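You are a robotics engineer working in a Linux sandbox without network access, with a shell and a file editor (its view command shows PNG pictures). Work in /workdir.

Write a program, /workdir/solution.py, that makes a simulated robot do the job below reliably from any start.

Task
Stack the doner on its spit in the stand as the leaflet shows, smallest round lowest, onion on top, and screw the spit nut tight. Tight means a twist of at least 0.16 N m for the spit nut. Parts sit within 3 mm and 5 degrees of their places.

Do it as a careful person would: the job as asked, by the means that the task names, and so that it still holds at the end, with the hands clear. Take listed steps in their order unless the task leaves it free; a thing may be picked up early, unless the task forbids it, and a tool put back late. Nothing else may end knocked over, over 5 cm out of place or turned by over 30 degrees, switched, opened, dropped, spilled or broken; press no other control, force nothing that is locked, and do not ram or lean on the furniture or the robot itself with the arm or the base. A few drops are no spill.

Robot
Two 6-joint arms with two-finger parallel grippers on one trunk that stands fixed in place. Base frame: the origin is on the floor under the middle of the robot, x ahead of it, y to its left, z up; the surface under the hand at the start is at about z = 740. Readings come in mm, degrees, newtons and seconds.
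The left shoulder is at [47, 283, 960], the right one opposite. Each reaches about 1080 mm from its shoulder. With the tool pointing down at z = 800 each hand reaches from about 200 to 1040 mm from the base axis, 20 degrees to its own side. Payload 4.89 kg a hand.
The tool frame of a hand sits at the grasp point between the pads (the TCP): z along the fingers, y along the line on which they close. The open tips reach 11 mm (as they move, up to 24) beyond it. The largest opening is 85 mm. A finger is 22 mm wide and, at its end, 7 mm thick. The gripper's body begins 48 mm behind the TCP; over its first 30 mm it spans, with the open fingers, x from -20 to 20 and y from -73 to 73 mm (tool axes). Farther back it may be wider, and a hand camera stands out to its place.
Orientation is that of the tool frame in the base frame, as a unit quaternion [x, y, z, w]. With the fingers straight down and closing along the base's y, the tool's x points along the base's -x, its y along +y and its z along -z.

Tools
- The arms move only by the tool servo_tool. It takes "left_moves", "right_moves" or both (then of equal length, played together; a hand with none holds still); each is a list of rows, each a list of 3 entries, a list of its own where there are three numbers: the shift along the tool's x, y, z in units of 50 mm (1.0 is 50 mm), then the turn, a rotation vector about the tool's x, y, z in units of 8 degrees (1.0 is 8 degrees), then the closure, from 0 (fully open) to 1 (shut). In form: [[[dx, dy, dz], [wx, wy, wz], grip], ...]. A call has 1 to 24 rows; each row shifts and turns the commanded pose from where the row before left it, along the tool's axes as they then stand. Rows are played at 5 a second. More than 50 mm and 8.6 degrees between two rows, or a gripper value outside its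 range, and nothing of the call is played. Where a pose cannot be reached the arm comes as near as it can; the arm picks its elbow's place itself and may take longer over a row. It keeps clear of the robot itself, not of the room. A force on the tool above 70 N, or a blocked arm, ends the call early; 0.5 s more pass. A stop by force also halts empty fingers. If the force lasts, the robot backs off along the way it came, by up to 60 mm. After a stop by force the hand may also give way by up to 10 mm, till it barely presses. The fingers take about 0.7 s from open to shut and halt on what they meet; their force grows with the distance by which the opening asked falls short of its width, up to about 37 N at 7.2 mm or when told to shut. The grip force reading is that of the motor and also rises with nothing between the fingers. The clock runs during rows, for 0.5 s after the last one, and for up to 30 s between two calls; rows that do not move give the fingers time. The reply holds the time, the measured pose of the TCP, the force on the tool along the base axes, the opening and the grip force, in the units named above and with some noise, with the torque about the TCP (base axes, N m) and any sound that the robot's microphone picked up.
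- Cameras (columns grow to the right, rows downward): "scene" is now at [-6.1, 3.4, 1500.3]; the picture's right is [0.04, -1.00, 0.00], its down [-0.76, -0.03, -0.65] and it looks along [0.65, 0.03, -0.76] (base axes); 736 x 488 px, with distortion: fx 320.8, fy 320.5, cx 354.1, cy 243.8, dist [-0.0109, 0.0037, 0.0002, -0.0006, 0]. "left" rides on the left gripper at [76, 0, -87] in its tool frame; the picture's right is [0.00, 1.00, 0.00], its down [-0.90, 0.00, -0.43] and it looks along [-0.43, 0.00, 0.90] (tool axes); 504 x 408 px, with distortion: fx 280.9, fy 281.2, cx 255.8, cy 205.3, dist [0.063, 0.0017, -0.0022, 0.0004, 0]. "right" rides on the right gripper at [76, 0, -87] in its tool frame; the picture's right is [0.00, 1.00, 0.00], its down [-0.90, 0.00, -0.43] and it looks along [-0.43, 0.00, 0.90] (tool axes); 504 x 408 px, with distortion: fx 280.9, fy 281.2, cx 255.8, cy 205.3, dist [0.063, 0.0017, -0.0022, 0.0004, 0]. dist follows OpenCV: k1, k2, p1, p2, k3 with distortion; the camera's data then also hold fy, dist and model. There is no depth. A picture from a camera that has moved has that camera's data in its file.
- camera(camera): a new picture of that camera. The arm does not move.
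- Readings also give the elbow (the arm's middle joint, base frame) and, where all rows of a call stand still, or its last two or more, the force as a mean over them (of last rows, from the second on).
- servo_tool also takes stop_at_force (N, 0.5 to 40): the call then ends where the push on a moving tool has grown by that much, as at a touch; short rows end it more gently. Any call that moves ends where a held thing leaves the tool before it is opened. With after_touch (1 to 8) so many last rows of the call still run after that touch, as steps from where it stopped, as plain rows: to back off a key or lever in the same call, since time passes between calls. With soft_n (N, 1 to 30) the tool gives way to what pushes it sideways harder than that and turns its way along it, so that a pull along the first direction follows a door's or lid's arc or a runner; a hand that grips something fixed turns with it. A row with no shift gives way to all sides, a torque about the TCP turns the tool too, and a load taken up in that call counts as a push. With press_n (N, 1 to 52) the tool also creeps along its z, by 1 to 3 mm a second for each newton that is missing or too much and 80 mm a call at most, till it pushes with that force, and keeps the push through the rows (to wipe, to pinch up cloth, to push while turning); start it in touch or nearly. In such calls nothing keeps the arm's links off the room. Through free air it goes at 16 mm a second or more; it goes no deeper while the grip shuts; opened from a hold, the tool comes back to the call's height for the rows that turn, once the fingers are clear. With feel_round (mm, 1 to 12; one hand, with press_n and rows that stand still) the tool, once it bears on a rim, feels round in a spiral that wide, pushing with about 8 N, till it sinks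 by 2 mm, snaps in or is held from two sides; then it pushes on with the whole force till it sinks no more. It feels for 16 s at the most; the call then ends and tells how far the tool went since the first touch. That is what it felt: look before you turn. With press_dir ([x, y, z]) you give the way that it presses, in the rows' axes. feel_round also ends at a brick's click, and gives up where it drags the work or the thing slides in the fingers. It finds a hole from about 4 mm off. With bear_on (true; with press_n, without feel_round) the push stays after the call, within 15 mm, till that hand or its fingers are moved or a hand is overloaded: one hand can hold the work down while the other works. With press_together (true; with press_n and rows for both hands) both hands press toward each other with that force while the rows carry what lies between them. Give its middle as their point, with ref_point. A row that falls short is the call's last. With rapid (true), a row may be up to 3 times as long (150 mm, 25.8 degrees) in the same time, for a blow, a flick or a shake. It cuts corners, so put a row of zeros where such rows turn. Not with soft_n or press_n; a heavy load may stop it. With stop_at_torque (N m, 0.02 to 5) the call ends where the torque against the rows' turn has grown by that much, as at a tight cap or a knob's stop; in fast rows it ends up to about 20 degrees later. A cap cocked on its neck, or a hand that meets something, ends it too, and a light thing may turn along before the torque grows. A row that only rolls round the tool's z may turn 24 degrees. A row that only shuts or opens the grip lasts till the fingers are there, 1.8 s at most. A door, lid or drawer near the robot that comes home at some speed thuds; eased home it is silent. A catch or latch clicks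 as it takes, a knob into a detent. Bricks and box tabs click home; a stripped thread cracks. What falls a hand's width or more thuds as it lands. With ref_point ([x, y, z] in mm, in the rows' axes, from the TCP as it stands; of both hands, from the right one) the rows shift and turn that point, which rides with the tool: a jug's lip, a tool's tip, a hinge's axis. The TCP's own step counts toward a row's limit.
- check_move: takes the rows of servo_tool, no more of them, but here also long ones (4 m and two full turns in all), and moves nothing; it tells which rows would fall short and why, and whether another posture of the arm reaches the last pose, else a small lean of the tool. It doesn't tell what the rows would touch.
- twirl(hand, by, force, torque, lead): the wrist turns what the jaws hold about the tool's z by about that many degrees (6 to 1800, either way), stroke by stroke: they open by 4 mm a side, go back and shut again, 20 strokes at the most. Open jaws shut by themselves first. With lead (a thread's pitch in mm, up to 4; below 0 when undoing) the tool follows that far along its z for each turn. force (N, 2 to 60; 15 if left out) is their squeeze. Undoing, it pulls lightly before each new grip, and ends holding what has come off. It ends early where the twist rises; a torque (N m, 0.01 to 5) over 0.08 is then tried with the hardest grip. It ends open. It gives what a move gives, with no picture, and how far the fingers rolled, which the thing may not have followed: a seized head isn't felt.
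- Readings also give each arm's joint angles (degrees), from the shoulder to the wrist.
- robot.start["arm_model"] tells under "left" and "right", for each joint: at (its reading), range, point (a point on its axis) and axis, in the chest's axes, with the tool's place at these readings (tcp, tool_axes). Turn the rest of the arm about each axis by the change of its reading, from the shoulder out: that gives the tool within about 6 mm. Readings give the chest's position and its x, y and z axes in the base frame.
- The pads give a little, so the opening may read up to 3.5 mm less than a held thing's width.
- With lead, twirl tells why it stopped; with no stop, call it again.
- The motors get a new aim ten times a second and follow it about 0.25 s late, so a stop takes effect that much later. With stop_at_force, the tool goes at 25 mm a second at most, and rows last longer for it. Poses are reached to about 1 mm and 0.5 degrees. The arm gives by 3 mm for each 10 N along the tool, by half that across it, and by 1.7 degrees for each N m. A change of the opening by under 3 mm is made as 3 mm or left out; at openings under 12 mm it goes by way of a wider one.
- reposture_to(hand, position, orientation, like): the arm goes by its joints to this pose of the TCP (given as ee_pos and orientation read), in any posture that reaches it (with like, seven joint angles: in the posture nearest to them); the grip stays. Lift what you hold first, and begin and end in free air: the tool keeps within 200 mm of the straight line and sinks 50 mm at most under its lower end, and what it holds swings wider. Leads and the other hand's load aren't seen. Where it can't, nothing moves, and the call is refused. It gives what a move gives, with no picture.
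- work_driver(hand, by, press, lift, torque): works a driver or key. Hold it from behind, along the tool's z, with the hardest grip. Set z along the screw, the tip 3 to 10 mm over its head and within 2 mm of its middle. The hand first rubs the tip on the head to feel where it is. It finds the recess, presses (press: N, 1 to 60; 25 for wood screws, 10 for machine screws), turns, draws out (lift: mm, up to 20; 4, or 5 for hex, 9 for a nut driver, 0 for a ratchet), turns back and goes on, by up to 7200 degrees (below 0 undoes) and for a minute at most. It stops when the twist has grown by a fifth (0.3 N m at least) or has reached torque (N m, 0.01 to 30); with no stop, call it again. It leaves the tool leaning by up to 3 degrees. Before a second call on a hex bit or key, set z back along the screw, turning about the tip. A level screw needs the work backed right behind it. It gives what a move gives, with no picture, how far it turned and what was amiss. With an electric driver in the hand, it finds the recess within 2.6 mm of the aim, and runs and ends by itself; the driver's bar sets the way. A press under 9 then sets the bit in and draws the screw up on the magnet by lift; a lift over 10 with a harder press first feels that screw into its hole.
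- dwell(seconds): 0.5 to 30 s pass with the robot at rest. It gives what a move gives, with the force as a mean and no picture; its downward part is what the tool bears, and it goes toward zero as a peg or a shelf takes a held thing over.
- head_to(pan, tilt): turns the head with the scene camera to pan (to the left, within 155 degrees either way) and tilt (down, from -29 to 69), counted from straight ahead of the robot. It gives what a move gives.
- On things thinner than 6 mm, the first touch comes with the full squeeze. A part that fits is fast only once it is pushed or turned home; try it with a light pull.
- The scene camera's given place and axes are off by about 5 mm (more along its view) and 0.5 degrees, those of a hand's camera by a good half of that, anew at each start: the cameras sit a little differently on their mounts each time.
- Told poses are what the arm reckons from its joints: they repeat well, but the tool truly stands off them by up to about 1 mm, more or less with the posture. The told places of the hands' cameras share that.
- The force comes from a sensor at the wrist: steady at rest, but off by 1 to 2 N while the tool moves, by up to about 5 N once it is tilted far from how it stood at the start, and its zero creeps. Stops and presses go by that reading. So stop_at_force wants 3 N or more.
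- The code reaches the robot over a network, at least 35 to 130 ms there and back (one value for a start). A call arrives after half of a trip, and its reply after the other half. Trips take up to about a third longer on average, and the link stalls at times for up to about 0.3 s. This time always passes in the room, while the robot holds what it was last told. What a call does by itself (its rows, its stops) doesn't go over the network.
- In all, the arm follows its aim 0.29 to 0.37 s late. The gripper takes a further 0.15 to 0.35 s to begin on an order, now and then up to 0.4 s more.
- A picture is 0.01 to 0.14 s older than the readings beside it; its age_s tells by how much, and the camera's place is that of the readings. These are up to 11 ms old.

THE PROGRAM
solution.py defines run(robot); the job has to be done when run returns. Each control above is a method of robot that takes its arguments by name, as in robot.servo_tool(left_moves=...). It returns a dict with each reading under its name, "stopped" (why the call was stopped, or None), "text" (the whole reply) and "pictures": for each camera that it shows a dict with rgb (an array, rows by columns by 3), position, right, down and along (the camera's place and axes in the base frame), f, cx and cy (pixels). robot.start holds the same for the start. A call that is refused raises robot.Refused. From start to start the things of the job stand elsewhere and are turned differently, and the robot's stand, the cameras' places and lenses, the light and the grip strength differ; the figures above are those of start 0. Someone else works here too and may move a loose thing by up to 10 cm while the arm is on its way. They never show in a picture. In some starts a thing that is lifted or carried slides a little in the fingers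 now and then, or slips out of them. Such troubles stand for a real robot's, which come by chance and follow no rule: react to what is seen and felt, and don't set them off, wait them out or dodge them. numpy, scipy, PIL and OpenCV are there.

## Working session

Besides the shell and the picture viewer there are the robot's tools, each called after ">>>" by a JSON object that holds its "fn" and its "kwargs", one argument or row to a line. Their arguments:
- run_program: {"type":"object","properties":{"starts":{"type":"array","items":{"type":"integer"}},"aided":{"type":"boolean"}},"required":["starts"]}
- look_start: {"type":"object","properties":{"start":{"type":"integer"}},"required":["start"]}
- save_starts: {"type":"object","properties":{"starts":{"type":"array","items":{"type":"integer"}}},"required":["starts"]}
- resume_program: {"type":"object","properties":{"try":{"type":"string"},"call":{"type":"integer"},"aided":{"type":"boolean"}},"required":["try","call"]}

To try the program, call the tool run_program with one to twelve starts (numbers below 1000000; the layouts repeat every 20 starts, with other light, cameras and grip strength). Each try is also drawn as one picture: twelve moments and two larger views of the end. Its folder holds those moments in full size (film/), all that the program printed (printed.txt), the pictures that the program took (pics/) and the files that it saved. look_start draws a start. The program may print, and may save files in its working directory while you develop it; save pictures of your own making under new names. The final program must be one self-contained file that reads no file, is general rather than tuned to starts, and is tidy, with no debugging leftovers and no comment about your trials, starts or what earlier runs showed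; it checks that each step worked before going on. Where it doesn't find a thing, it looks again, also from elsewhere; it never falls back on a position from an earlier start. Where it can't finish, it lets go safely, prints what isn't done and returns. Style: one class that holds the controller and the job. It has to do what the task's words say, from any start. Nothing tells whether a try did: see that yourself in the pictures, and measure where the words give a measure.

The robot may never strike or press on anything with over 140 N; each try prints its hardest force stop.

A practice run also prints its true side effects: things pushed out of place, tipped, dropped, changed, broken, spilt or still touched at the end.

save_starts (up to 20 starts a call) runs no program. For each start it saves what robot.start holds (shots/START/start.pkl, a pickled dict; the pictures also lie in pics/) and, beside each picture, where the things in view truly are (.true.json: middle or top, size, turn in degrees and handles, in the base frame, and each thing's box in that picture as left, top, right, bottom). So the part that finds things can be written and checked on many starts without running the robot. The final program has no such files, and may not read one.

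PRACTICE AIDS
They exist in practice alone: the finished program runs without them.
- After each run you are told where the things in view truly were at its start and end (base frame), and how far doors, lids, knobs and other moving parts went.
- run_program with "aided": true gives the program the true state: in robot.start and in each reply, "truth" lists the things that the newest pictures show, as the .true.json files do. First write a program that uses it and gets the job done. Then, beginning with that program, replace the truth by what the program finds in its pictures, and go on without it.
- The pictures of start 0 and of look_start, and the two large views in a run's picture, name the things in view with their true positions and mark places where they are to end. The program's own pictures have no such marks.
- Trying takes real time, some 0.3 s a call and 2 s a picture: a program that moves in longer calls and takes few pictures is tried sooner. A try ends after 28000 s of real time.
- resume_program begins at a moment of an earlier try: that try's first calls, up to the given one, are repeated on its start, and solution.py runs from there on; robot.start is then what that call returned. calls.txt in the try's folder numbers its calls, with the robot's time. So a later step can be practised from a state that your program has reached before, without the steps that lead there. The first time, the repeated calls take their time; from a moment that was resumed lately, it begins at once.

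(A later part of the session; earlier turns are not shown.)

```bash
cd /workdir/dev; cat p2.py
```

```text
    # ------------------------------------------------------------------ finding things

    def scene_views(self):
        """Pictures of the head camera: as it stands, then turned to other sides."""
        yield self.look("scene")
        pan, tilt = self.now["head pan, tilt"]
        for other in (pan - 20, pan + 20, pan):
            self.robot.head_to(pan=other, tilt=tilt)
            self.now = self.robot.dwell(seconds=0.5)
            yield self.look("scene")

    def stand_in(self, view):
        """The stand's base plate as this picture shows it, or None."""
        if view.camera == "scene":
            search = (self.on_level(view, view.centre, STAND_TOP)[0], 560, (150, 150), 8, np.arange(-44, 45, 4))
        else:
            search = (self.at(0, 0, STAND_TOP), 160, (150, 150), 8, self.yaw + np.arange(-4, 5, 2))
        score, at, yaw = self.find_slab(view, *search)
        stand = make_part("stand", None, [box((-STAND_HALF, -STAND_HALF, 0), (STAND_HALF, STAND_HALF, 0))], 0, 0, 0)
        stand.at, stand.axes = at, turn(Z * yaw)
        self.sweep([view], stand, np.eye(3), grid((6, 2), (6, 2), 0, 0, 0, (3, 1.5)))
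        if score < 0.2 or self.fit([view], stand, np.eye(3), (5, 5, 0 if view.camera == "scene" else 4, 0, 0, 3)) < 0.4:
            return None
        if view.camera not in self.balanced:
            colour = np.median(view.rgb[self.cover(view, stand) > 0], axis=0)
            self.white[view.camera] = colour.mean() / colour
            self.balanced.add(view.camera)
        return stand

    def find_stand(self):
        for view in self.scene_views():
            stand = self.stand_in(view)
            if stand:
                self.origin, self.yaw = np.r_[stand.at[:2], TABLE], turn_vector(stand.axes)[2]
                return
        raise RuntimeError("the stand is not in sight")

    def calibrate(self, hand, attitudes):
        """Views the stand from several sides and solves for its place and for the camera's on its mount."""
        views = []
        self.move(hand, self.rise(hand), (self.at(-120, SIDE[hand] * 60, TRAVEL), self.aim[hand][1]))
        for attitude in attitudes:
            view = self.look_at(hand, self.at(0, 0, 20), *attitude)
            stand = self.stand_in(view)
            if stand:
                views.append((view, stand))
                self.origin, self.yaw = np.r_[stand.at[:2], TABLE], turn_vector(stand.axes)[2]
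        self.park(hand)
        if len(views) < 3:
            raise RuntimeError(f"the {hand} camera does not see the stand")
        return self.solve_mount(hand, views)

    def solve_mount(self, hand, views):
        def misses(values):
            for view, _ in views:
                self.remount(view, values[3:])
            gaps = [self.gaps(match, np.r_[values[:2], TABLE + STAND_TOP], turn(Z * values[2])) for match in matches]
            return np.concatenate(gaps + [values[3:6] / 3, values[6:] / 0.3])

        values = np.r_[self.origin[:2], self.yaw, np.zeros(6)]
        for _ in range(3):
            matches = [self.match_edges(view, stand, 2)[0] for view, stand in views]
            values = least_squares(misses, values).x
            for _, stand in views:
                stand.at, stand.axes = np.r_[values[:2], TABLE + STAND_TOP], turn(Z * values[2])
        self.mount[hand] = values[3:]
        return values[:3]

    def find_rounds(self, view):
        """Matches each patch of meat with the round that would look as long, standing in a rack beside the stand."""
        frame = turn(Z * self.yaw)
        for colour in ("lamb", "chicken"):
            for blob, middle in self.blobs(view, self.mask(view, colour), 400):
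                for part in self.rounds:
                    at = self.on_level(view, middle, RACK_FLOOR + part.radius)[0]
                    if part.colour != colour or abs(self.in_stand_frame(at)[0]) > 130:
                        continue
                    guess = placed(part, at, frame @ turn(X * 90), sunk=RACK_WALL)
                    self.sweep([view], guess, frame, grid((12, 2), (8, 1), 0, 0, 0, 0))
                    self.fit([view], guess, frame, (4, 4, 0, 0, 0, 0))
                    lengths = blob.any(1).sum() + 3, self.cover(view, guess).any(1).sum()
                    match = min(lengths) / max(lengths)
                    if match > max(0.93, part.match) and self.overlap(view, guess, blob) > 0.55:
                        part.at, part.axes, part.match = guess.at, guess.axes, match

    def find_plate(self, views):
        """Tries the free slots next to the rounds for the plate."""
        frame, found = turn(Z * self.yaw), [part for part in self.rounds if part.match]
        for part in found:
            for side in (-1, 1):
                at = np.r_[(part.at + side * SLOT_PITCH * frame[:, 1])[:2], TABLE + RACK_FLOOR + self.plate.radius]
                if min(np.linalg.norm((at - other.at)[:2]) for other in found) > SLOT_PITCH / 2:
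                    guess = placed(self.plate, at, part.axes, sunk=RACK_WALL)
                    score = self.sweep(views, guess, frame, grid((1, 1), (3, 1), 0, 0, 0, 0))
                    if score > max(0.5, self.plate.match):
                        self.plate.at, self.plate.axes, self.plate.match = guess.at, guess.axes, score

    def survey_racks(self):
        """Looks at both sides of the stand until the plate and all rounds are found."""
        views, discs = [], [self.plate, *self.rounds]
        for y, slant in ((280, 20), (220, 10), (340, 30)):
            for hand, side in SIDE.items():
                attitude = (slant + 25, 180) if self.flipped[hand] else (slant - 25, 0)
                views.append(self.look_at(hand, self.at(-30, side * y, 60), 0, *attitude, 300))
                self.find_rounds(views[-1])
            self.find_plate(views)
            if all(part.match for part in discs):
                break
        for part in discs:
            if part.match:
                part.slot = part.at, part.axes
                foot = np.r_[part.at[:2], TABLE]
                self.fixtures += [(foot, turn(Z * self.yaw), half) for half in ((60, 42, 4), (46, 22, 37))]

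    def note_rest(self):
        """Notes the spit's rest under the spit as it lies."""
        along = unit(self.spit.axes[:, 2] * (1, 1, 0))
        foot, frame = np.r_[(self.spit.at - 11 * along)[:2], TABLE], np.c_[np.cross(along, Z), along, Z]
        self.fixtures += [(foot + y * along, frame, half)
                          for y, half in ((0, (17, 90, 4)), (-78, (15, 7, 36)), (78, (15, 7, 36)))]

    def furniture(self):
        stand = (STAND_HALF, STAND_HALF, STAND_TOP), (18, 18, SOCKET_TOP)
        return self.fixtures + [(self.origin, turn(Z * self.yaw), half) for half in stand]

    def spit_in(self, view):
        """The spit as it would lie on its rest in this picture, both ways round, if anything looks like it."""
        score, at, angle = self.find_slab(view, self.at(-130, 0, 20), 280, (24, 190), 20, np.arange(-90, 90, 5))
        guesses = []
        for way in (0, 180):
            frame = turn(Z * (angle + way))
            guess = placed(self.spit, np.r_[at[:2], TABLE + SPIT_ON_REST], frame @ turn(X * 90))
            self.sweep([view], guess, frame, grid((14, 2), (24, 3), 0, 0, 0, (4.5, 1.5)))
            self.fit([view], guess, guess.axes, (3, 1, 3, 0, 2, 0))
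            guesses.append(guess)
        return guesses if score > 0.5 else []

    def evidence(self, view, part, at):
        """For each pixel: 1 where it has the part's colour and no known thing explains it, -1 on the bare table.
        Also gives the pixels that have the colour of the part's foot."""
        scale = view.focal[0] / np.linalg.norm(at - view.at)
        own, foot = self.mask(view, part.colour or "grey"), None
        known = [solid @ other.axes.T + other.at for other in self.parts for solid in other.solids
                 if other is not part and other.match and other.colour == part.colour]
        if not part.colour:
            known += [box(np.negative(half), half) @ axes.T + middle for middle, axes, half in self.furniture()]
        known = cv2.dilate(self.paint(view, known), square(5))
        known |= cv2.morphologyEx(own, cv2.MORPH_OPEN, square(scale * (2 * part.radius + 6)))
        if part.foot:
            near = cv2.morphologyEx(own, cv2.MORPH_DILATE if part is self.nut else cv2.MORPH_CLOSE, square(scale * 34))
            foot = self.mask(view, part.foot[0]) & near
            own = own | foot
        gain = np.where(own, 1.0 - known, np.where(self.mask(view, "green"), -1.0, -0.2))
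        return np.where(view.hidden, 0, gain).astype(np.float32), foot

    def table_in(self, view):
        """The outline of what this picture shows of the table top, in the stand's frame."""
        green = cv2.morphologyEx(self.mask(view, "green"), cv2.MORPH_OPEN, square(9))
        points = self.in_stand_frame(self.on_level(view, np.r_[np.argwhere(green)[::7, ::-1], [view.centre]], 0))
        return cv2.convexHull(np.clip(points[:, :2], (-450, -680), (300, 680)).astype(np.float32))

    def patches(self, view, part):
        """Places on the table where this picture has a patch that may be the part, the likeliest first."""
        found, level = [], min(part.height, part.radius) / 2
        mask = (self.evidence(view, part, self.on_level(view, view.centre, level)[0])[0] > 0).astype(np.uint8)
        table = self.table_in(view)
        for blob, middle in self.blobs(view, mask, 20):
            at = self.on_level(view, middle, level)[0]
            x, y, _ = self.in_stand_frame(at)
            area = blob.sum() * (np.linalg.norm(at - view.at) / view.focal[0]) ** 2
            fill = area / (12 * part.height if part is self.spit else 2.5 * part.radius ** 2)
            around = cv2.dilate(blob.astype(np.uint8), square(11)) > blob | view.hidden
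            green = self.mask(view, "green")[around].sum() / max(around.sum(), 1)
            if cv2.pointPolygonTest(table, (x, y), True) > 15 and 0.08 < fill < 2.5 and (green > 0.1 or part.hole):
                away = 0 if part.at is None else np.linalg.norm((at - part.at)[:2])
                found.append((abs(np.log(fill)) - green + min(away / 200, 1.5), at))
        return [at for _, at in sorted(found, key=lambda entry: entry[0])]

    def fill(self, views, evidence, part, ats, frames, blur):
        """How well the part at each of many poses fills the evidence, blurred that much."""
        world, scores = part.points @ frames.transpose(0, 2, 1) + ats[:, None], np.zeros(len(ats))
        for view, (gain, foot) in zip(views, evidence):
            soft = cv2.GaussianBlur(cv2.dilate(gain, square(1.5 * blur)), (0, 0), blur / 3)
            scores += self.sample(soft, self.project(view, world)).mean(1)
            if part.foot:
                ring = self.project(view, part.foot[1][::9] @ frames.transpose(0, 2, 1) + ats[:, None])
                facing = np.clip(3 * (unit(ats - view.at) * frames[..., 2]).sum(1), 0, 1)
                scores += 0.2 * facing * (2 * self.sample(foot, ring).mean(1) - 1)
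        return scores / len(views)

    def swarm(self, views, evidence, part, at):
        """The pose near a place that best fills the evidence, found by a shrinking swarm of guesses."""
        middle = np.r_[at[:2], max(at[2], TABLE + 0.7 * part.radius)]
        ats = self.random.normal(middle, (35, 35, 0.4 * part.radius), (3000, 3))
        ups = unit(self.random.normal(0, (1, 1, 0.1 if part is self.spit else 1), (3000, 3)))
        for blur in np.geomspace(min(part.size / 5, 14), 0.8, 14):
            frames = frames_along(ups)
            ats[:, 2] = np.maximum(ats[:, 2], TABLE - (frames[:, 2] @ part.points.T).min(1))
            best = np.tile(np.argsort(-self.fill(views, evidence, part, ats, frames, blur))[:60], 12)
            found = placed(part, ats[best[0]], frames[best[0]])
            ats = ats[best] + self.random.normal(0, blur, (len(best), 3))
            ups = unit(ups[best] + self.random.normal(0, 1.5 * blur / part.size, (len(best), 3)))
        return found

    def settle(self, views, evidence, guess):
        """Settles a rough pose on the edges, and notes as its match how well edges and colours then agree."""
        tilt, spin = 80 / guess.size, 10 if guess.name == "nut" else 0
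        for size in (4, 3, 2, 1.2):
            if guess.name == "spit":
                self.sweep(views, guess, guess.axes, grid(0, 0, (8 * size, size / 2), 0, 0, (45, 22.5)))
            offsets = self.random.normal(0, size, (500, 6)) * (1, 1, 1, tilt, tilt, spin)
            contrast = self.sweep(views, guess, guess.axes, np.r_[np.zeros((1, 6)), offsets])
        share = self.fit(views, guess, guess.axes, (2, 2, 2, 3, 3, spin / 2))
        fill = self.fill(views, evidence, guess, guess.at[None], guess.axes[None], 1.0)[0]
        guess.match = (contrast + share + 0.5 * fill) / 2.5

    def views_around(self, part, at):
        """Pictures of a place from all sides, with what known things hide of it marked as hidden."""
        hand, views = self.nearer_hand(at), []
        self.park(OTHER[hand])
        self.set_wrist(hand, False)
        self.opening[hand] = OPEN
        obstacles = self.obstacles(part, at) + [(at, np.eye(3), (part.size + 40, 2 * part.radius))]
        for heading, pitch in ((-130, 0), (-60, 6), (0, 15), (60, 6), (130, 0)):
            heading += self.random.uniform(-5, 5) * min(self.failures, 4)
            poses = [(0.04 * farther + 0.2 * more, self.tool(heading * (1 - more / 25), pitch + more), farther)
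                     for more in (0, 8, 16, 24) for farther in range(0, 200, 40)]
            best = self.clearest(hand, obstacles, [
                option(cost, at - axes @ (CAMERA_AT + (200 + part.size + farther) * CAMERA_ALONG), axes, OPEN)
                for cost, axes, farther in poses], margin=20)
            if best.gap > 0:
                self.travel(hand, best.at, best.axes, settle=True)
                views.append(self.look(hand))
        discs = [other for other in (self.plate, *self.rounds) if other is not part and other.match]
        for view, disc in product(views, discs):
            if np.prod((np.array([view.at, at]) - disc.at) @ disc.axes[:, 2]) < 0:
                view.hidden |= self.cover(view, disc)
        return views

    def pose_in(self, views, part, at):
        """The pose of the part near a place that suits these pictures best."""
        evidence = [self.evidence(view, part, at) for view in views]
        guesses = [self.swarm(views, evidence, part, at) for _ in range(3)]
        if part is self.spit:
            guesses += [placed(part, guess.at, guess.axes @ turn(X * 180)) for guess in guesses]
            guesses += self.spit_in(views[len(views) // 2])
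        if part.slot and np.linalg.norm((part.slot[0] - at)[:2]) < 120:
            guesses.append(placed(part, *part.slot, sunk=RACK_WALL))
        for guess in guesses:
            self.settle(views, evidence, guess)
        best = max(guesses, key=lambda guess: guess.match)
        up = best.axes[:, 2] * np.sign(best.axes[2, 2])
        if lean(up) < (12 if part.foot else 3) and best.at[2] < TABLE + part.height / 2 + 3:
            best.at, best.axes = np.r_[best.at[:2], TABLE + part.height / 2], swing(up, Z) @ best.axes
        return best

    def sightings(self, part):
        """Places worth a closer look: by the head camera, where the part was last, then by the hands' cameras."""
        for hand in SIDE:
            self.park(hand)
        view = self.look("scene")
        places = self.patches(view, part)[:4]
        if part.at is not None:
            if self.done and np.linalg.norm((part.at - self.origin)[:2]) < 100:
                places.insert(1, np.r_[part.at[:2], TABLE + self.seat(part)])
            places.insert(1 if part.colour else 0, np.r_[part.at[:2], TABLE + part.radius / 2])
        elif part is self.spit:
            places = [guess.at for guess in self.spit_in(view)] + places
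        yield from places
        for hand, side in SIDE.items():
            for x, y in ((-170, 150), (-170, 450), (20, 450), (20, 150)):
                self.park(OTHER[hand])
                self.set_wrist(hand, False)
                self.travel(hand, *self.viewpoint(hand, self.at(x, side * y, 0), 0, 0, 0, 450), settle=True)
                yield from self.patches(self.look(hand), part)[:2]

    def locate(self, part):
        """Finds a part wherever and however it lies. A doubtful match counts only once other places give no better."""
        for _ in range(2):
            tried, best = [], placed(part, self.origin, part.axes, match=0.0)
            for at in self.sightings(part):
                if any(np.linalg.norm(at - other) < 45 for other in tried):
                    continue
                views = self.views_around(part, at)
                if len(views) > 1:
                    best = max(best, self.pose_in(views, part, at), key=lambda guess: guess.match)
                if best.match > max(0.66 - 0.02 * len(tried), 0.58):
                    part.at, part.axes, part.match = best.at, best.axes, best.match
                    return
                tried.append(at)
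        raise LookupError(f"the {part.name} is nowhere in sight")

    def seat(self, part):
        """The height of a part's middle in the finished stack."""
        if part is self.spit:
            return SOCKET_FLOOR + SPIT_LENGTH / 2
        if part is self.nut:
            return NUT_DOWN
        below = self.parts[1:[other.name for other in self.parts].index(part.name)]
        return SOCKET_FLOOR + COLLAR[1] + sum(other.height for other in below) + part.height / 2

    def watch(self, hand, height=SPIT_TIP + 20):
        """Sets a free hand beside the stand, clear of the other's way, with its camera on the spit."""
        self.set_wrist(hand, True)
        at, axes = self.viewpoint(hand, self.at(0, 0, height), -SIDE[hand] * 60, 72, 180, 280)
        if np.linalg.norm(at - self.aim[hand][0]) > 3:
            self.travel(hand, at, axes, settle=True)

    def measure_grasp(self, hand):
        """Finds with both hand cameras where the held part sits between the pads."""
        part, (at, axes) = self.held[hand], self.pose(hand)
        part.at, part.axes = at + axes @ part.in_hand[0], axes @ part.in_hand[1]
        views = [self.look(camera) for camera in SIDE]
        by_faces = abs(part.in_hand[1][1, 2]) > 0.9
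        self.sweep(views, part, axes, grid((12, 1.5), 0, (12, 1.5), 0, 0 if by_faces else (12, 2), 0))
        if part is self.nut:
            self.sweep(views, part, part.axes, grid(0, 0, 0, 0, 0, (30, 5)))
        if self.fit(views, part, axes, (3, 0.5, 3, 1, 3, 4 if part is self.nut else 0.3)) > 0.3:
            part.in_hand = axes.T @ (part.at - at), axes.T @ part.axes

    def sits_on_stack(self, part, height):
        """Whether pictures from both hands show the part upright on the spit's axis, its middle at that height."""
        views = [self.look(camera) for camera in SIDE]
        guess = placed(part, self.at(0, 0, height), turn(Z * self.yaw), sunk=SOCKET_TOP)
        if part is self.nut:
            self.sweep(views, guess, np.eye(3), grid(0, 0, 0, 0, 0, (30, 3)))
        share = self.fit(views, guess, np.eye(3), (2, 2, 2, 1.5, 1.5, 2 if part is self.nut else 0))
        off = guess.at - self.at(0, 0, height)
        if share < 0.55 or np.hypot(*off[:2]) > 4.5 or abs(off[2]) > 4.5 or lean(guess.axes[:, 2]) > 5:
            return False
        part.at, part.axes, part.match = guess.at, guess.axes, share
        return True
```

```bash
cd /workdir/dev; sed -n 280,410p p1.py
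```

```text
    def path(self, hand, start, goal, step=45):
        """The straight line between two (position, axes) poses in rows, never winding the wrist past its stop."""
        home = self.tool(0, 60, 180) if self.flipped[hand] else self.tool(0, 0)

        def split(at, axes):
            tilt = swing(home[:, 2], axes[:, 2])
            return np.r_[at, turn_vector(tilt), turn_vector((tilt @ home).T @ axes)[2]]

        shift, spin = np.linalg.norm(step_between(start, goal), axis=1)
        least, ends = int(max(shift / step, spin / 8.4)), (split(*start), split(*goal))
        for count in range(least + 2, least + 60):
            poses = [(c[:3], turn(c[3:6]) @ home @ turn(Z * c[6])) for c in np.linspace(*ends, count)]
            if all(np.linalg.norm(spin) < 8.5 for _, spin in map(step_between, poses, poses[1:])):
                break
        return poses[1:]

    def passable(self, hand, start, goal):
        return all(self.slack(hand, *pose) > 4 for pose in self.path(hand, start, goal))

    def move(self, hand, *goals, step=45, settle=False, **options):
        """Goes through the goals. Tells whether a stop asked for in the options came."""
        poses = [self.aim[hand]]
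        for goal in goals:
            poses += self.path(hand, poses[-1], goal, step)
        if settle:
            poses.append(poses[-1])
        stopped = self.play(hand, list(map(step_between, poses, poses[1:])), **options)
        if not options and (stopped or np.linalg.norm(self.pose(hand)[0] - poses[-1][0]) > 8):
            raise RuntimeError(f"the {hand} hand did not get to its goal: {self.now['stopped'] or 'out of reach'}")
        return stopped

    def shift(self, hand, by, **options):
        at, axes = self.aim[hand]
        return self.move(hand, (at + by, axes), **options)

    def grip(self, hand, opening):
        self.opening[hand] = opening
        self.rest(hand)
        for _ in range(3):
            before = self.now[hand + "_width"]
            if abs(before - opening) < 1.5:
                break
            self.rest(hand)
            if abs(self.now[hand + "_width"] - before) < 0.3:
                break

    def holds(self, hand):
        width = self.now[hand + "_width"]
        return width > max(self.opening[hand] + 1.2, 2.0) and self.now[hand + "_finger_force"] > 2

    def let_go(self, hand, opening):
        self.held[hand] = None
        self.grip(hand, opening)

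    def waiting_pose(self, hand, flipped):
        return self.at(-170, SIDE[hand] * 380, TRAVEL + 20), self.tool(0, 55, 180) if flipped else self.tool(0, 0)

    def slack(self, hand, at, axes):
        return arm_at(hand, self.flipped[hand], at, axes)[0]

    def above(self, hand, at, axes):
        """The pose over this one at which the hand travels clear of everything, set aside if that is out of reach."""
        top = np.r_[at[:2], max(at[2], TABLE + TRAVEL)]
        tops = top + sorted(grid((195, 15), (195, 15), 0), key=np.linalg.norm)
        return next((point for point in tops if self.slack(hand, point, axes) > 4), top), axes

    def rise(self, hand):
        return self.above(hand, *self.aim[hand])

    def travel(self, hand, at, axes, **options):
        """Goes up, across and down to a pose."""
        self.move(hand, self.rise(hand), self.above(hand, at, axes), (at, axes), **options)

    def descend(self, hand, at, axes, force):
        """Goes up and across, and feels its way down to a pose. Tells whether it met something."""
        self.move(hand, self.rise(hand), self.above(hand, at, axes))
        return self.move(hand, (at, axes), settle=True, stop_at_force=force)

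    def park(self, hand):
        at, axes = self.waiting_pose(hand, self.flipped[hand])
        if np.linalg.norm(at - self.aim[hand][0]) > 3:
            self.move(hand, self.rise(hand), (at, axes))

    def set_wrist(self, hand, flipped):
        """Flipped, the wrist rides above the tool, so that the tool can be level just over the table."""
        if self.flipped[hand] != flipped:
            self.park(hand)
            at, axes = self.waiting_pose(hand, flipped)
            like = list(self.now[hand + "_joint angles"])
            like[4:] = (-10, -90, 0) if flipped else (100, 90, 0)
            self.now = self.robot.reposture_to(hand=hand, position=at.tolist(), like=like,
                                               orientation=Rotation.from_matrix(axes).as_quat().tolist())
            self.aim[hand] = self.pose(hand)
            self.flipped[hand] = self.now[hand + "_joint angles"][5] < 0
            if self.flipped[hand] != flipped:
                raise RuntimeError(f"the {hand} wrist did not turn over")

    # ------------------------------------------------------------------ seeing

    def look(self, camera):
        return self.make_view(camera, self.robot.camera(camera=camera)["pictures"][camera])

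    def viewpoint(self, hand, target, heading, pitch, roll, distance):
        """The pose that has the target in the middle of the picture, drawn toward the shoulder if out of reach."""
        for k in range(12):
            axes = self.tool(heading - 4 * k * SIDE[hand], pitch + 3 * k, roll)
            at = target - axes @ (CAMERA_AT + (distance + 12 * k) * CAMERA_ALONG)
            if self.slack(hand, at, axes) > 8:
                break
        return at, axes

    def look_at(self, hand, target, *attitude):
        self.move(hand, self.viewpoint(hand, target, *attitude), settle=True)
        return self.look(hand)

    def make_view(self, camera, shot):
        view = SimpleNamespace(
            camera=camera, rgb=cv2.GaussianBlur((shot["rgb"] * self.white[camera]).astype(np.float32), (0, 0), 0.7),
            told=(np.array(shot["position"], float), np.array([shot["right"], shot["down"], shot["along"]], float)),
            focal=np.array([shot["f"], shot.get("fy", shot["f"])]), centre=np.array([shot["cx"], shot["cy"]]),
            dist=np.array(shot.get("dist", np.zeros(5)), float), masks={})
        self.remount(view, self.mount[camera])
        view.hidden = np.zeros(view.rgb.shape[:2], np.uint8)
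        for hand in SIDE:
            at, axes = self.pose(hand)
            solids = finger_solids(self.now[hand + "_width"])
            if hand != camera:
                solids += [lathe((42, -80), (42, -290)), CAMERA_BODY]
            for solid in solids:
                points = solid @ axes.T + at
                if ((points - view.at) @ view.axes[2]).min() > 5:
```

```bash
cd /workdir/dev; sed -n 1,260p p3.py
```

```text
    # ------------------------------------------------------------------ choosing poses

    def obstacles(self, part, at, placing=False):
        """What a hand has to keep clear of as it reaches for the part at a place, or sets it on the stack."""
        frame = turn(Z * self.yaw)
        found = self.furniture() + [TRUNK, (self.origin - 500 * Z, frame, (2000, 2000, 500))]
        if self.spit in self.done and not placing:
            found.append((self.origin, frame, (9, SPIT_TIP)))
        found += [(thing.at, thing.axes, (thing.radius, thing.height / 2)) for thing in self.parts[1:]
                  if thing is not part and thing.match and not (placing and thing in self.done)]
        x, y, _ = self.in_stand_frame(at)
        leaflet = self.at(np.clip(x + part.radius + 20, STAND_HALF, 220), y, 0)
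        for swivel in (-15, 15):
            easel = frame @ turn(Z * swivel) @ turn(Y * 27)
            found.append((leaflet + easel @ (50, 0, 150), easel, (50, 300, 150)))
        return found

    @staticmethod
    def hand_balls(pose, rise):
        """Balls that cover a hand on its way down by that much and in to a pose, and which are fingertips."""
        offsets = np.r_[np.outer((0, 1 / 3, 2 / 3, 1), pose.run), pose.run + np.outer((0.15, 0.4, 0.7, 1), rise * Z)]
        stops = [(hand_points(round(pose.opening)), offset) for offset in offsets]
        stops.append((hand_points(round(pose.width)), 0))
        points = np.concatenate([points for points, _ in stops])
        path = np.concatenate([points[:, :3] @ pose.axes.T + pose.at + offset for points, offset in stops])
        return np.c_[path, points[:, 3]], points[:, 2] > 0

    def clearance(self, hand, pose, obstacles):
        """The least gap between the arm and the obstacles. Fingertips may come nearer to the ground."""
        near, far = (arm_at(hand, self.flipped[hand], pose.at + run, pose.axes) for run in (0, pose.run))
        if min(near[0], far[0]) < 6:
            return -np.inf
        balls, tips = self.hand_balls(pose, max(TABLE + TRAVEL - (pose.at + pose.run)[2], 0))
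        balls = np.r_[balls, near[1], far[1]]
        leeway = np.r_[1 + 5 * tips, np.ones(len(balls) - len(tips))]
        return min(((distance(balls[:, :3], (at, axes, half)) - balls[:, 3])
                    * (leeway if at[2] + half[-1] < TABLE + 7 else 1)).min() for at, axes, half in obstacles)

    def clearest(self, hand, obstacles, options, margin=0):
        """The option that best weighs its gap beyond the margin against its cost."""
        obstacles = obstacles + hand_boxes(*self.pose(OTHER[hand]), self.now[OTHER[hand] + "_width"])
        best = option(0, None, None, 0, gap=-np.inf, score=-np.inf)
        for pose in sorted(options, key=lambda pose: pose.cost):
            if best.score >= 17 - pose.cost:
                break
            pose.gap = self.clearance(hand, pose, obstacles) - margin
            pose.score = min(pose.gap, 12) + 0.2 * min(pose.gap, 25) + 3 * min(pose.gap, 0) - pose.cost
            best = max(best, pose, key=lambda pose: pose.score)
        return best

    def spit_grasps(self, part):
        """Near the spit's middle, leaning so that the hand clears the table once the spit is upright."""
        along = part.axes[:, 2]
        across = unit(np.cross(Z, along))
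        axes = tool_axes(across, -0.5 * along - 0.866 * np.cross(along, across))
        for shift, back in grid((30, 15), (6, 3)) + (0, 18):
            yield option(0.1 * abs(shift) + 1.5 * (back - 12), part.at + shift * along - back * axes[:, 2], axes, 40,
                         -60 * axes[:, 2], width=part.width, squeeze=part.squeeze, suits=True)

    def disc_grasps(self, part):
        """By the faces at the rim, or pinched between the rim and a finger's corner in the hole."""
        for angle, flip in grid((172.5, 15), (90, 180)):
            out, _, up = (part.axes @ turn(X * (flip + 90)) @ turn(Z * angle)).T
            yield option(0, part.at + (part.radius - part.bite) * out, tool_axes(up, -out), part.width + 16, 60 * out,
                         width=part.width, squeeze=part.squeeze, suits=True, leans=(0, 45, 90))
            mouth = part.at + part.height / 2 * up
            depth = np.clip(mouth[2] - TABLE - 0.8, 3, 6)
            inner = np.sqrt(part.hole ** 2 - depth ** 2)
            wall = part.radius - inner
            corner = np.array([-11, 0, finger_solids(wall)[1][:, 2].max()])
            for side in (-1, 1):
                axes = tool_axes(side * out, -up) @ turn(Y * 45)
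                yield option(0, mouth - depth * up + (inner + wall / 2) * out - axes @ corner, axes, wall + 10, 20 * up,
                             width=wall - 3, squeeze=wall - 11, suits=False, leans=(45,))

    def knob_grasps(self, hand, part):
        """Across the onion or the nut. Only those from its top side suit, and they lean if the spit is far away."""
        top = self.at(0, 0, SPIT_TIP + 70)
        slacks = {tilt: arm_at(hand, False, top, self.tool(-SIDE[hand] * 30, tilt, 120))[0] for tilt in (0, 10, 20)}
        least = min((tilt for tilt in slacks if slacks[tilt] > 12), default=30)
        for angle, tilt in grid((172.5, 15), (180, 10)):
            axes = part.axes @ DOWN @ turn(Z * angle) @ turn(Y * tilt)
            waist, back = (4.5, 11) if part.name == "nut" else (10 * abs(np.sin(np.radians(tilt))) - 7, 16)
            suits = least <= abs(tilt) <= 30
            cost = 0.2 * abs(tilt) if suits else 25
            for short in (0, 5, 10):
                at = part.at + waist * part.axes[:, 2] - (back + short) * axes[:, 2]
                yield option(cost + 1.5 * short, at, axes, part.width + 16, -70 * axes[:, 2], width=part.width,
                             squeeze=part.squeeze, suits=suits, leans=(-90, -45, 0, 45, 90), short=short)

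    def grasps(self, hand, part):
        if part.name == "spit":
            return self.spit_grasps(part)
        return self.disc_grasps(part) if part.hole else self.knob_grasps(hand, part)

    def best_grasp(self, hand, part):
        """The best grasp from above of a part as it lies. After failures others get their turn."""
        self.set_wrist(hand, False)
        options = [grasp for grasp in self.grasps(hand, part) if grasp.axes[2, 2] < -0.45 and grasp.run[2] > -15]
        for grasp in options:
            grasp.cost += 0.05 * lean(-grasp.axes[:, 2]) + 0.15 * max(35 - self.slack(hand, grasp.at, grasp.axes), 0)
            grasp.cost += self.random.uniform(0, 2 * max(self.failures - 1, 0))
        return self.clearest(hand, self.obstacles(part, part.at), options)

    def meetings(self, giver, point, grasps):
        """Pairs of poses, the easiest first, at which one hand holds the part at a point and the other takes it."""
        part, taker = self.held[giver], OTHER[giver]
        from_side, pairs = self.tool(-SIDE[taker] * 60, 80)[:, 2], []
        way_out = 90 * unit(part.grasp.run) @ part.grasp.axes
        for roll, tilt in product(range(-150, 151, 15), part.grasp.leans):
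            axes = self.tool(0, 0, roll) @ turn(Y * tilt)
            give = option(0, point - axes @ part.in_hand[0], axes, part.grasp.opening, axes @ way_out)
            slack = self.slack(giver, give.at, axes)
            for grasp in grasps if slack > 12 else ():
                take = option(0, give.at + axes @ grasp.at, axes @ grasp.axes, grasp.opening, 2 * axes @ grasp.run)
                facing = take.axes[:, 2] @ from_side
                if facing > 0.6:
                    ease = min(slack, self.slack(taker, take.at + take.run, take.axes), 30)
                    take.cost = grasp.cost - 0.6 * ease + 10 * SIDE[giver] * axes[1, 2] - 10 * facing
                    pairs.append({giver: give, taker: take})
        return sorted(pairs, key=lambda pair: pair[taker].cost)

    def plan_meeting(self, giver):
        """The poses of both hands at which the other can take the held part so that it suits the spit."""
        part, taker = self.held[giver], OTHER[giver]
        body, grasps = hand_boxes(np.zeros(3), np.eye(3), self.now[giver + "_width"]), []
        for grasp in self.grasps(taker, placed(part, *part.in_hand)):
            if grasp.suits and (part.hole or not grasp.short):
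                balls = self.hand_balls(grasp, 0)[0]
                gap = min((distance(balls[:, :3], solid) - balls[:, 3]).min() for solid in body)
                grasp.cost -= min(gap, 20) + 2 * min(gap, 8)
                grasps.append(grasp)
        grasps, obstacles = sorted(grasps, key=lambda grasp: grasp.cost)[:24], self.obstacles(part, self.origin)

        def possible(hand, pose):
            home = self.waiting_pose(hand, self.flipped[hand])
            return (self.clearance(hand, pose, obstacles) > 20
                    and self.passable(hand, self.aim[hand], (pose.at + pose.run, pose.axes))
                    and self.passable(hand, self.above(hand, pose.at + pose.run * (hand == giver), pose.axes), home))

        for most, (x, y, z) in product((15, 150), MEETINGS):
            for pair in self.meetings(giver, self.at(x, SIDE[giver] * y, z), grasps)[:most]:
                left, right = (arm_at(hand, self.flipped[hand], pair[hand].at, pair[hand].axes)[1] for hand in SIDE)
                apart = np.linalg.norm(left[:, None, :3] - right[:, :3], axis=2).min()
                if apart > 140 and all(possible(hand, pose) for hand, pose in pair.items()):
                    return pair[giver], pair[taker]
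        raise RuntimeError(f"the hands find no way to pass the {part.name}")

    # ------------------------------------------------------------------ taking things

    def approach(self, hand, grasp):
        """Comes down to where the way in to a grasp begins, and takes a picture there."""
        self.opening[hand] = grasp.opening
        if self.descend(hand, grasp.at + grasp.run, grasp.axes, 8):
            self.move(hand, self.rise(hand), step=20)
            raise RuntimeError(f"something is in the {hand} hand's way")
        return self.look(hand)

    def take(self, hand, part, grasp):
        """Feels its way to the grasp and shuts. Backs off and raises an error if the part is not there."""
        self.move(hand, (grasp.at + 0.8 * grasp.run, grasp.axes))
        blocked = self.move(hand, (grasp.at, grasp.axes), stop_at_force=6)
        if not blocked or np.linalg.norm(self.pose(hand)[0] - grasp.at) < 3.5:
            self.grip(hand, grasp.squeeze)
            if self.holds(hand) and abs(self.now[hand + "_width"] - grasp.width) < 6:
                at, axes = self.pose(hand)
                offset = (part.at - at) @ axes
                offset[1] = (part.at - grasp.at) @ grasp.axes[:, 1]
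                part.in_hand, part.grasp = (offset, axes.T @ part.axes), grasp
                self.held[hand], self.way_back[hand], part.match = part, (at, axes), 0.0
                return
            self.grip(hand, grasp.opening)
        self.move(hand, (grasp.at + grasp.run, grasp.axes))
        raise RuntimeError(f"the {hand} hand did not get hold of the {part.name}")

    def in_slot(self, part):
        if not part.slot:
            return False
        off = (part.at - part.slot[0]) @ turn(Z * self.yaw)
        return (abs(off) < (9, 5, 5)).all() and abs(part.axes[:, 2] @ part.slot[1][:, 2]) > np.cos(np.radians(7))

    def slot_grasp(self, part):
        """The grasp of a disc that stands in its slot. Small ones are taken from low down, between their neighbours."""
        axes = self.tool(0, part.pitch, 180)
        return option(0, part.at - (part.radius - part.bite) * axes[:, 2], axes, part.width + 9, -60 * axes[:, 2],
                      width=part.width, squeeze=part.squeeze)

    def pick_from_slot(self, part):
        hand, frame = self.nearer_hand(part.at), turn(Z * self.yaw)
        self.set_wrist(hand, True)
        self.watch(OTHER[hand])
        part.at, part.axes = np.r_[part.at[:2], part.slot[0][2]], part.slot[1]
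        view = self.approach(hand, self.slot_grasp(part))
        guess = placed(part, part.at, part.axes, sunk=RACK_WALL)
        self.sweep([view], guess, frame, grid(0, (3, 0.75), 0, 0, 0, 0))
        if self.fit([view], guess, frame, (0 if part is self.plate else 1, 2, 0, 0.5, 0, 0)) < 0.35:
            raise RuntimeError(f"the {part.name} is not where it was")
        part.at = guess.at
        self.take(hand, part, self.slot_grasp(part))
        self.shift(hand, 35 * Z, step=10)
        self.move(hand, self.rise(hand), step=25)
        return hand

    def pick_loose(self, part):
        """Takes a part from above, however it lies."""
        hand = self.nearer_hand(part.at)
        grasp = self.best_grasp(hand, part)
        if grasp.gap < 0:
            self.park(hand)
            other = self.best_grasp(OTHER[hand], part)
            if other.score > grasp.score:
                hand, grasp = OTHER[hand], other
        if grasp.gap < -5:
            raise RuntimeError(f"no hand can get at the {part.name}")
        self.park(OTHER[hand])
        view, guess = self.approach(hand, grasp), placed(part, part.at, part.axes)
        self.sweep([view], guess, np.eye(3), grid((5, 1), (5, 1), 0, 0, 0, 0))
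        if self.fit([view], guess, np.eye(3), (2, 2, 0, 0, 0, 10 if part is self.nut else 0)) < 0.4:
            raise RuntimeError(f"the {part.name} is not where it was")
        grasp.at, part.at = grasp.at + guess.at - part.at, guess.at
        self.take(hand, part, grasp)
        self.shift(hand, 12 * Z, step=6)
        out = (part.at - self.origin) * (1, 1, 0)
        overlap = max((thing.radius for thing in self.done), default=-np.inf) + part.radius + 8 - np.linalg.norm(out)
        if part.hole and overlap > 0:
            self.shift(hand, overlap * unit(out), stop_at_force=8)
        self.shift(hand, grasp.run, step=15)
        self.move(hand, self.rise(hand), step=25)
        return hand

    def hand_over(self, giver):
        """Passes the held part to the other hand, which takes it so that it can be set on the spit."""
        part, taker = self.held[giver], OTHER[giver]
        self.set_wrist(taker, bool(part.hole))
        self.park(taker)
        give, take = self.plan_meeting(giver)
        self.travel(giver, give.at, give.axes, step=30)
        self.opening[taker] = take.opening
        self.move(taker, (take.at + take.run, take.axes), (take.at + take.run / 2, take.axes), settle=True)
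        self.measure_grasp(giver)

        def departure(grasp):
            return np.linalg.norm(grasp.at - take.at) / 20 + np.linalg.norm(grasp.axes - take.axes) * 10

        self.take(taker, part, min((grasp for grasp in self.grasps(taker, part) if grasp.suits), key=departure))
        down = self.tool(-SIDE[taker] * 30, 68, 90) if part.hole else self.tool(0, 0)
        self.way_back[taker] = self.at(-150, SIDE[taker] * 300, 40) - down @ part.in_hand[0], down
        self.let_go(giver, give.opening + 6)
        self.shift(giver, give.run, step=15)
        self.park(giver)
        self.park(taker)
        return taker

    def fetch(self, part):
        """Takes up a part. Gives the hand that then holds it, ready for the spit."""
        if not part.match or part.foot:
            self.locate(part)
        if part is self.spit and not self.failures and part.at[2] > TABLE + SPIT_ON_REST - 5:
            self.note_rest()
```

```bash
cd /workdir/dev; sed -n 260,501p p3.py; cat dbg.py
```

```text
            self.note_rest()
        if self.in_slot(part):
            return self.pick_from_slot(part)
        hand = self.pick_loose(part)
        return hand if part.grasp.suits and not part.hole else self.hand_over(hand)

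    def put_down(self, hand):
        """Sets the held part down where it came from."""
        at, axes = self.way_back[hand]
        self.descend(hand, at - 30 * Z, axes, 5)
        self.held[hand].at = at
        self.let_go(hand, self.held[hand].grasp.opening)

    # ------------------------------------------------------------------ building

    def upright(self, hand, height, axes):
        """The pose nearest to these axes that holds the part upright on the spit's axis, its middle at a height."""
        offset, part_axes = self.held[hand].in_hand
        up = axes @ part_axes[:, 2]
        axes = swing(up * np.sign(up[2]), Z) @ axes
        return self.at(0, 0, height) - axes @ offset, axes

    def best_placing(self, hand, options):
        part = self.held[hand]
        best = self.clearest(hand, self.obstacles(part, self.origin, placing=True), options)
        if best.at is None:
            raise RuntimeError(f"the {hand} hand cannot reach the spit with the {part.name}")
        return best

    def height_of(self, hand):
        at, axes = self.pose(hand)
        return (at + axes @ self.held[hand].in_hand[0])[2] - TABLE

    def push_on(self, hand):
        self.rest(hand, 2)
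        return np.array(self.now[hand + "_contact_force"])

    def lower(self, hand, usual, mouth, goal, enough, force, spins=(0, 0)):
        """Lowers the held part from the height at which it starts to engage till it meets something. If it jams
        on the way, it follows the sideways push. If it lands on the mouth, it is measured again and tried
        turned by the spins, then in widening rings."""
        rings = [turn(Z * angle) @ X * r for r, step in ((2.4, 60), (4.8, 30)) for angle in range(0, 360, step)]
        for spin, nudge in [(spin, 0) for spin in spins] + [(0, nudge) for nudge in rings]:
            self.move(hand, self.upright(hand, mouth + 22, turn(Z * spin) @ usual), step=20, settle=True)
            self.measure_grasp(hand)
            at, axes = self.upright(hand, mouth + 6, self.aim[hand][1])
            self.move(hand, (at + nudge, axes), settle=True)
            for _ in range(5):
                self.shift(hand, Z * (goal - self.height_of(hand)), stop_at_force=force)
                if self.height_of(hand) < enough:
                    return
                if self.height_of(hand) > mouth - 3:
                    break
                push = self.push_on(hand)
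                self.shift(hand, 8 * Z)
                push = (push - self.push_on(hand)) * (1, 1, 0)
                self.shift(hand, unit(push) * min(1.5, 0.6 * np.linalg.norm(push)))
            self.shift(hand, Z * (mouth + 6 - self.height_of(hand)), step=8)
        raise RuntimeError(f"the {self.held[hand].name} does not go into its place")

    def place_spit(self, hand):
        """Stands the spit in the square socket. A wide grip means that the fingers have the bar by its edges."""
        (offset, lying), slant = self.spit.in_hand, 45 if self.now[hand + "_width"] > 14 else 0
        self.spit.in_hand = offset, tool_axes(Y, unit(lying[:, 2] * (1, 0, 1))) @ turn(Z * slant)
        axes, middle, seat = self.tool(-SIDE[hand] * slant, 60), SPIT_LENGTH / 2, self.seat(self.spit)
        self.set_wrist(OTHER[hand], True)
        self.move(hand, self.upright(hand, SOCKET_TOP + middle + 65, axes), step=25)
        self.watch(OTHER[hand], SOCKET_TOP + 70)
        self.lower(hand, axes, SOCKET_TOP + middle, seat - 5, seat + 3, 8, (0, -9, 9, -18, 18) if slant else (0, 0))
        self.let_go(hand, 40)
        self.shift(hand, -70 * self.aim[hand][1][:, 2], settle=True)

    def place_disc(self, hand, part):
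        """Threads a disc on, level, and lets it go as low as the hand has room."""
        seat, mouth = self.seat(part), SPIT_TIP + part.height / 2
        self.watch(OTHER[hand])
        options = []
        for heading, fall in product(range(-10, 55, 5), (10, 20, 30, 40)):
            at, axes = self.upright(hand, seat + fall, self.tool(-SIDE[hand] * heading, 90, 90))
            options.append(option(0.05 * abs(heading - 30) + 0.4 * fall, at, axes, part.width + 10, -80 * axes[:, 2]))
        best = self.best_placing(hand, options)
        release = (best.at + best.axes @ part.in_hand[0])[2] - TABLE
        at, axes = self.upright(hand, mouth + 40, best.axes)
        self.move(hand, (at - 110 * axes[:, 2], axes), (at, axes), step=25)
        self.lower(hand, axes, mouth, release - 2, release + 8, 6)
        self.shift(hand, 7 * Z)
        self.let_go(hand, part.width + 10)
        self.shift(hand, -50 * axes[:, 2], step=8)
        self.shift(hand, -30 * axes[:, 2], settle=True)

    def place_on_top(self, hand, part, seat):
        """Sets the onion or the nut over the spit's tip."""
        mouth, leaning = SPIT_TIP + part.height / 2, swing(part.in_hand[1][:, 2], -Z)
        self.set_wrist(OTHER[hand], True)
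        options = []
        for roll in range(-150, 151, 15):
            at, axes = self.upright(hand, mouth + 35, self.tool(0, 0, roll) @ leaning)
            cost = 0.02 * abs(roll - 120 * SIDE[hand]) - 0.2 * min(self.slack(hand, at, axes), 25)
            options.append(option(cost, at, axes, part.width + 18))
        axes = self.best_placing(hand, options).axes
        self.move(hand, self.upright(hand, mouth + 35, axes), step=30)
        self.watch(OTHER[hand])
        self.lower(hand, axes, mouth, seat - 4, seat + 2, 4 if part is self.nut else 5)
        self.let_go(hand, part.width + 18)
        self.shift(hand, 35 * Z, settle=True)

    def spin(self, hand, angle, step, lead=0.0, **options):
        """Turns the hand about its own axis, following a thread of that lead."""
        count = int(abs(angle) / step - 1e-6) + 1
        return self.play(hand, [(Z * lead * angle / 360 / count, Z * angle / count)] * count, **options)

    def twist(self, hand):
        self.rest(hand, 2)
        return self.now[hand + "_wrist_torque"][2]

    def wound(self, hand):
        """The angle of the wrist's last joint, counted the way the nut tightens."""
        return -SIDE[hand] * self.now[hand + "_joint angles"][6]

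    def wind(self, hand, angle):
        self.spin(hand, angle - self.wound(hand), 24)

    def screw_nut(self):
        """Runs the nut down in strokes and tightens it in small steps, till it takes the twist wanted."""
        over, axes, twist = self.at(0, 0, NUT_ON_TIP + 38), self.tool(0, 0), 0.0
        slacks = {hand: arm_at(hand, False, over, axes)[0] for hand in SIDE}
        hand = "right" if slacks["right"] > min(12, slacks["left"]) else "left"
        self.park(OTHER[hand])
        self.set_wrist(hand, False)
        self.opening[hand] = self.nut.width + 18
        self.travel(hand, over, axes)
        self.shift(hand, -22.5 * Z, stop_at_force=5)
        for stroke in range(14):
            self.wind(hand, -160)
            self.grip(hand, 0)
            if not self.holds(hand):
                break
            slack = self.twist(hand)
            if stroke < 7:
                seated = self.spin(hand, 300, 24, THREAD_PITCH, stop_at_torque=0.1)
            else:
                seated = self.spin(hand, 240, 7, THREAD_PITCH, stop_at_torque=0.06)
            twist = abs(self.twist(hand) - slack)
            while (seated or twist > 0.1) and twist < TWIST and self.wound(hand) < 160:
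                self.spin(hand, 4, 4)
                twist = abs(self.twist(hand) - slack)
            self.grip(hand, self.nut.width + 18)
            if twist >= TWIST:
                break
        self.grip(hand, self.nut.width + 18)
        self.shift(hand, Z * (over - self.aim[hand][0])[2])
        self.wind(hand, 0)
        if twist < TWIST:
            raise RuntimeError("the nut does not get tight")
        self.watch(OTHER[hand])
        if not self.sits_on_stack(self.nut, NUT_DOWN):
            raise RuntimeError("the nut is not down on its seat")

    def already_on(self, part, heights):
        """Whether a part that was lost at the spit has found its place by itself."""
        if part.at is None or np.linalg.norm((part.at - self.origin)[:2]) > 40:
            return False
        for hand in SIDE:
            self.watch(hand, heights[0] + 20)
        return any(self.sits_on_stack(part, height) for height in heights)

    def install(self, part):
        """One attempt at a part."""
        heights = (NUT_ON_TIP, NUT_DOWN) if part is self.nut else (self.seat(part),)
        if not self.already_on(part, heights):
            hand = self.fetch(part)
            if part is self.spit:
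                self.place_spit(hand)
            elif part.hole:
                self.place_disc(hand, part)
            else:
                self.place_on_top(hand, part, heights[0])
            if not self.sits_on_stack(part, heights[0]):
                raise RuntimeError(f"the {part.name} does not sit in its place")
            self.move(hand, self.rise(hand))
        if part is self.nut:
            self.screw_nut()

    # ------------------------------------------------------------------ the job

    def prepare(self):
        self.find_stand()
        self.park("right")
        self.set_wrist("left", True)
        left = self.calibrate("left", [(0, 45, 180, 340), (0, 45, 180, 170), (0, 40, 100, 200), (0, 40, 100, 340),
                                       (0, 40, 260, 340), (0, 40, 260, 200), (-35, 55, 180, 260)])
        right = self.calibrate("right", [(0, 0, 0, 340), (0, 0, 0, 170), (0, 10, 100, 180), (0, 10, 100, 340),
                                         (30, 25, 0, 260), (0, 10, -100, 340), (0, 10, -100, 180)])
        x, y, self.yaw = (left + right) / 2
        self.origin = np.array([x, y, TABLE])
        view = self.look("scene")
        self.survey_racks()
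        for part in (self.onion, self.nut):
            for at in self.patches(view, part)[:1]:
                part.at, part.match = at, 0.5

    def clear_hands(self):
        """Sets down what is held and brings both hands to their waiting places."""
        for hand in sorted(SIDE, key=lambda hand: bool(self.held[hand])):
            for _ in range(3):
                try:
                    if self.held[hand]:
                        self.put_down(hand)
                    if self.aim[hand][0][2] < TABLE + TRAVEL - 5:
                        self.shift(hand, -50 * self.aim[hand][1][:, 2], stop_at_force=20)
                    self.park(hand)
                    break
                except (RuntimeError, self.robot.Refused) as trouble:
                    print(trouble)

    def insist(self, step, part=None):
        """Repeats a step till it works."""
        for self.failures in range(ATTEMPTS):
            try:
                return step()
            except (RuntimeError, self.robot.Refused) as trouble:
                print(trouble)
                self.clear_hands()
                if part:
                    part.match = 0.0
        raise RuntimeError(f"no success in {ATTEMPTS} attempts")

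    def run(self):
        try:
            self.insist(self.prepare)
            for part in self.parts:
                self.insist(lambda: self.install(part), part)
                self.done.append(part)
        except Exception as trouble:
            print(f"stopping: {trouble}")
        self.clear_hands()
        missing = [part.name for part in self.parts if part not in self.done]
        print("not done: " + ", ".join(missing) if missing else "the doner is stacked and the nut is tight")


def run(robot):
    DonerJob(robot).run()


# ---------------------------------------------------------------- development harness
DROP = {}
STOP_AFTER = None
import pickle, time, sys, traceback
np.set_printoptions(precision=2, suppress=True, linewidth=200)


class Debug(DonerJob):
    count = 0
    tag = None
    truth = {}

    def say(self, *a):
        print(f"[{self.now['time_s']:6.1f} {time.time() - self.t0:5.0f}]", *a, flush=True)

    def look(self, camera):
        reply = self.robot.camera(camera=camera)
        view = self.make_view(camera, reply["pictures"][camera])
        self.truth = {t["name"]: t for t in reply.get("truth", [])}
        self.count += 1
        view.id, view.truth = self.count, self.truth
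        shot = {k: v for k, v in reply["pictures"][camera].items() if k != "rgb"}
        cv2.imwrite(f"v{view.id:03d}.png", np.ascontiguousarray(reply["pictures"][camera]["rgb"][..., ::-1]))
        pickle.dump(dict(camera=camera, shot=shot, now={k: v for k, v in self.now.items() if k != "pictures"}, mount=self.mount,
                         white=self.white, origin=self.origin, yaw=self.yaw, truth=self.truth,
                         parts=[(p.at, p.axes, p.in_hand, p.match) for p in self.parts], slots=[p.slot for p in self.parts], done=len(self.done), fixtures=self.fixtures, tag=self.tag), open(f"v{view.id:03d}.pkl", "wb"))
        return view

    def fit(self, views, part, frame, freedom):
        before = part.at
        share = super().fit(views, part, frame, freedom)
        who = sys._getframe(1).f_code.co_name
        if who not in ("find_rounds", "stand_in", "settle", "spit_in"):
            true = [t for n, t in self.truth.items() if part.name in n and not (part.name == "spit" and n != "doner spit")]
            self.say(" fit", who, part.name, [v.id for v in views], f"{share:.2f}", part.at, "by", part.at - before, "axis", part.axes[:, 2],
                     *(("err", part.at - true[0]["centre"], "tilt", true[0].get("tilt")) if true else ()))
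            ims = []
            for v in views:
                im = cv2.resize(np.clip(v.rgb[..., ::-1], 0, 255).astype(np.uint8), None, fx=2, fy=2, interpolation=cv2.INTER_CUBIC)
                for q in self.outline(v, part, True)[1][::2]:
                    cv2.circle(im, tuple(int(n) for n in np.rint(q * 2 + .5)), 1, (0, 255, 255), -1)
                ims.append(im)
            cv2.imwrite(f"f{max(v.id for v in views):03d}_{who}.jpg", np.hstack(ims))
        return share

    def pose_in(self, views, part, at):
        g = super().pose_in(views, part, at)
        true = [t for v in views for n, t in v.truth.items() if part.name in n and not (part.name == "spit" and n != "doner spit")]
        self.say(" POSE", part.name, [v.id for v in views], f"m{g.match:.2f}", self.in_stand_frame(g.at).round(), "lean", round(lean(g.axes[:, 2])),
                 *(("err", g.at - true[0]["centre"], "tilt", true[0].get("tilt")) if true else ()))
        ims = []
        for v in views:
            im = np.ascontiguousarray(np.clip(v.rgb[..., ::-1], 0, 255).astype(np.uint8))
            for q in self.outline(v, g, True)[1][::2]:
                cv2.circle(im, tuple(int(n) for n in np.rint(q)), 0, (0, 255, 255), -1)
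            ims.append(im[84:324, 130:380])
        cv2.imwrite(f"f{max(v.id for v in views):03d}_pose.jpg", np.hstack(ims))
        return g

    def take(self, hand, part, grasp):
        self.say(" TAKE", hand, part.name, sys._getframe(1).f_code.co_name, "gap", round(getattr(grasp, "gap", 0)), "lean", round(lean(-grasp.axes[:, 2])), "w", round(grasp.width, 1), getattr(grasp, "suits", ""))
        super().take(hand, part, grasp)
        self.say(" TOOK", self.now[hand + "_width"], self.now[hand + "_finger_force"])
        self.gone = 0

    def play(self, hand, rows, **options):
        part = self.held[hand]
        if part and self.drops.get(part.name):
            for k, (shift, spin) in enumerate(rows):
                self.gone += np.linalg.norm(shift)
                if self.gone > self.drops[part.name]:
                    self.say("DROP", part.name, self.drops.pop(part.name))
                    self.play(hand, rows[:k + 1])
                    self.robot.servo_tool(**{hand + "_moves": [[[0, 0, 0], [0, 0, 0], max(0, 1 - (self.now[hand + "_width"] + 12) / OPEN)]] * 3})
                    self.rest(hand, 5)
        try:
            return super().play(hand, rows, **options)
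        finally:
            n = self.now
            if n["stopped"] or options or (n[hand + "_finger_force"] > 2 and len(rows) > 1):
                self.say("  ", hand, sys._getframe(3).f_code.co_name, n[hand + "_ee_pos"], "F", n[hand + "_contact_force"], "T", n[hand + "_wrist_torque"], "w", n[hand + "_width"], n[hand + "_finger_force"], (n["stopped"] or "")[:110])
            if "ound" in n["text"].replace("round", "") or "thud" in n["text"]:
                self.say("SOUND", n["text"][-200:].replace("\n", " "))

    def move(self, hand, *goals, **options):
        try:
            return super().move(hand, *goals, **options)
        except RuntimeError:
            self.say("MOVE FAILED", sys._getframe(1).f_code.co_name, sys._getframe(2).f_code.co_name, goals[-1][0], self.now[hand + "_ee_pos"], self.now[hand + "_joint angles"], self.now["text"][-300:])
            raise

    def measure_grasp(self, hand):
        part = self.held[hand]; old = part.in_hand
        out = super().measure_grasp(hand)
        self.say(" grasp", part.name, old[0], "->", part.in_hand[0], "turn", turn_vector(part.in_hand[1] @ old[1].T))
        return out

    def twist(self, hand):
        t = super().twist(hand)
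        self.say("   twist", t, self.now[hand + "_contact_force"], self.wound(hand))
        return t

    def solve_mount(self, hand, views):
        out = super().solve_mount(hand, views)
        self.say("mount", hand, len(views), out, self.mount[hand])
        return out

    def install(self, part):
        self.say("=====", part.name, part.at, round(part.match, 2))
        if STOP_AFTER and len(self.done) >= STOP_AFTER:
            raise LookupError("stop")
        try:
            return super().install(part)
        except Exception as e:
            self.say("TROUBLE", type(e).__name__, e, [f"{f.name}" for f in traceback.extract_tb(e.__traceback__)][1:5])
            raise


def run(robot):
    job = Debug(robot)
    job.t0 = time.time()
    rng = np.random.default_rng(int(abs(sum(robot.start["left_ee_pos"])) * 10) + DROP.get("seed", 0))
    job.drops = {p.name: int(rng.uniform(*DROP.get("range", (30, 160)))) for p in job.parts if rng.uniform() < DROP.get(p.name.split()[-1], 0)}
    try:
        job.run()
    except Exception:
        traceback.print_exc(file=sys.stdout)
    job.say("end")
    print(" " * 2500 + "|")
```

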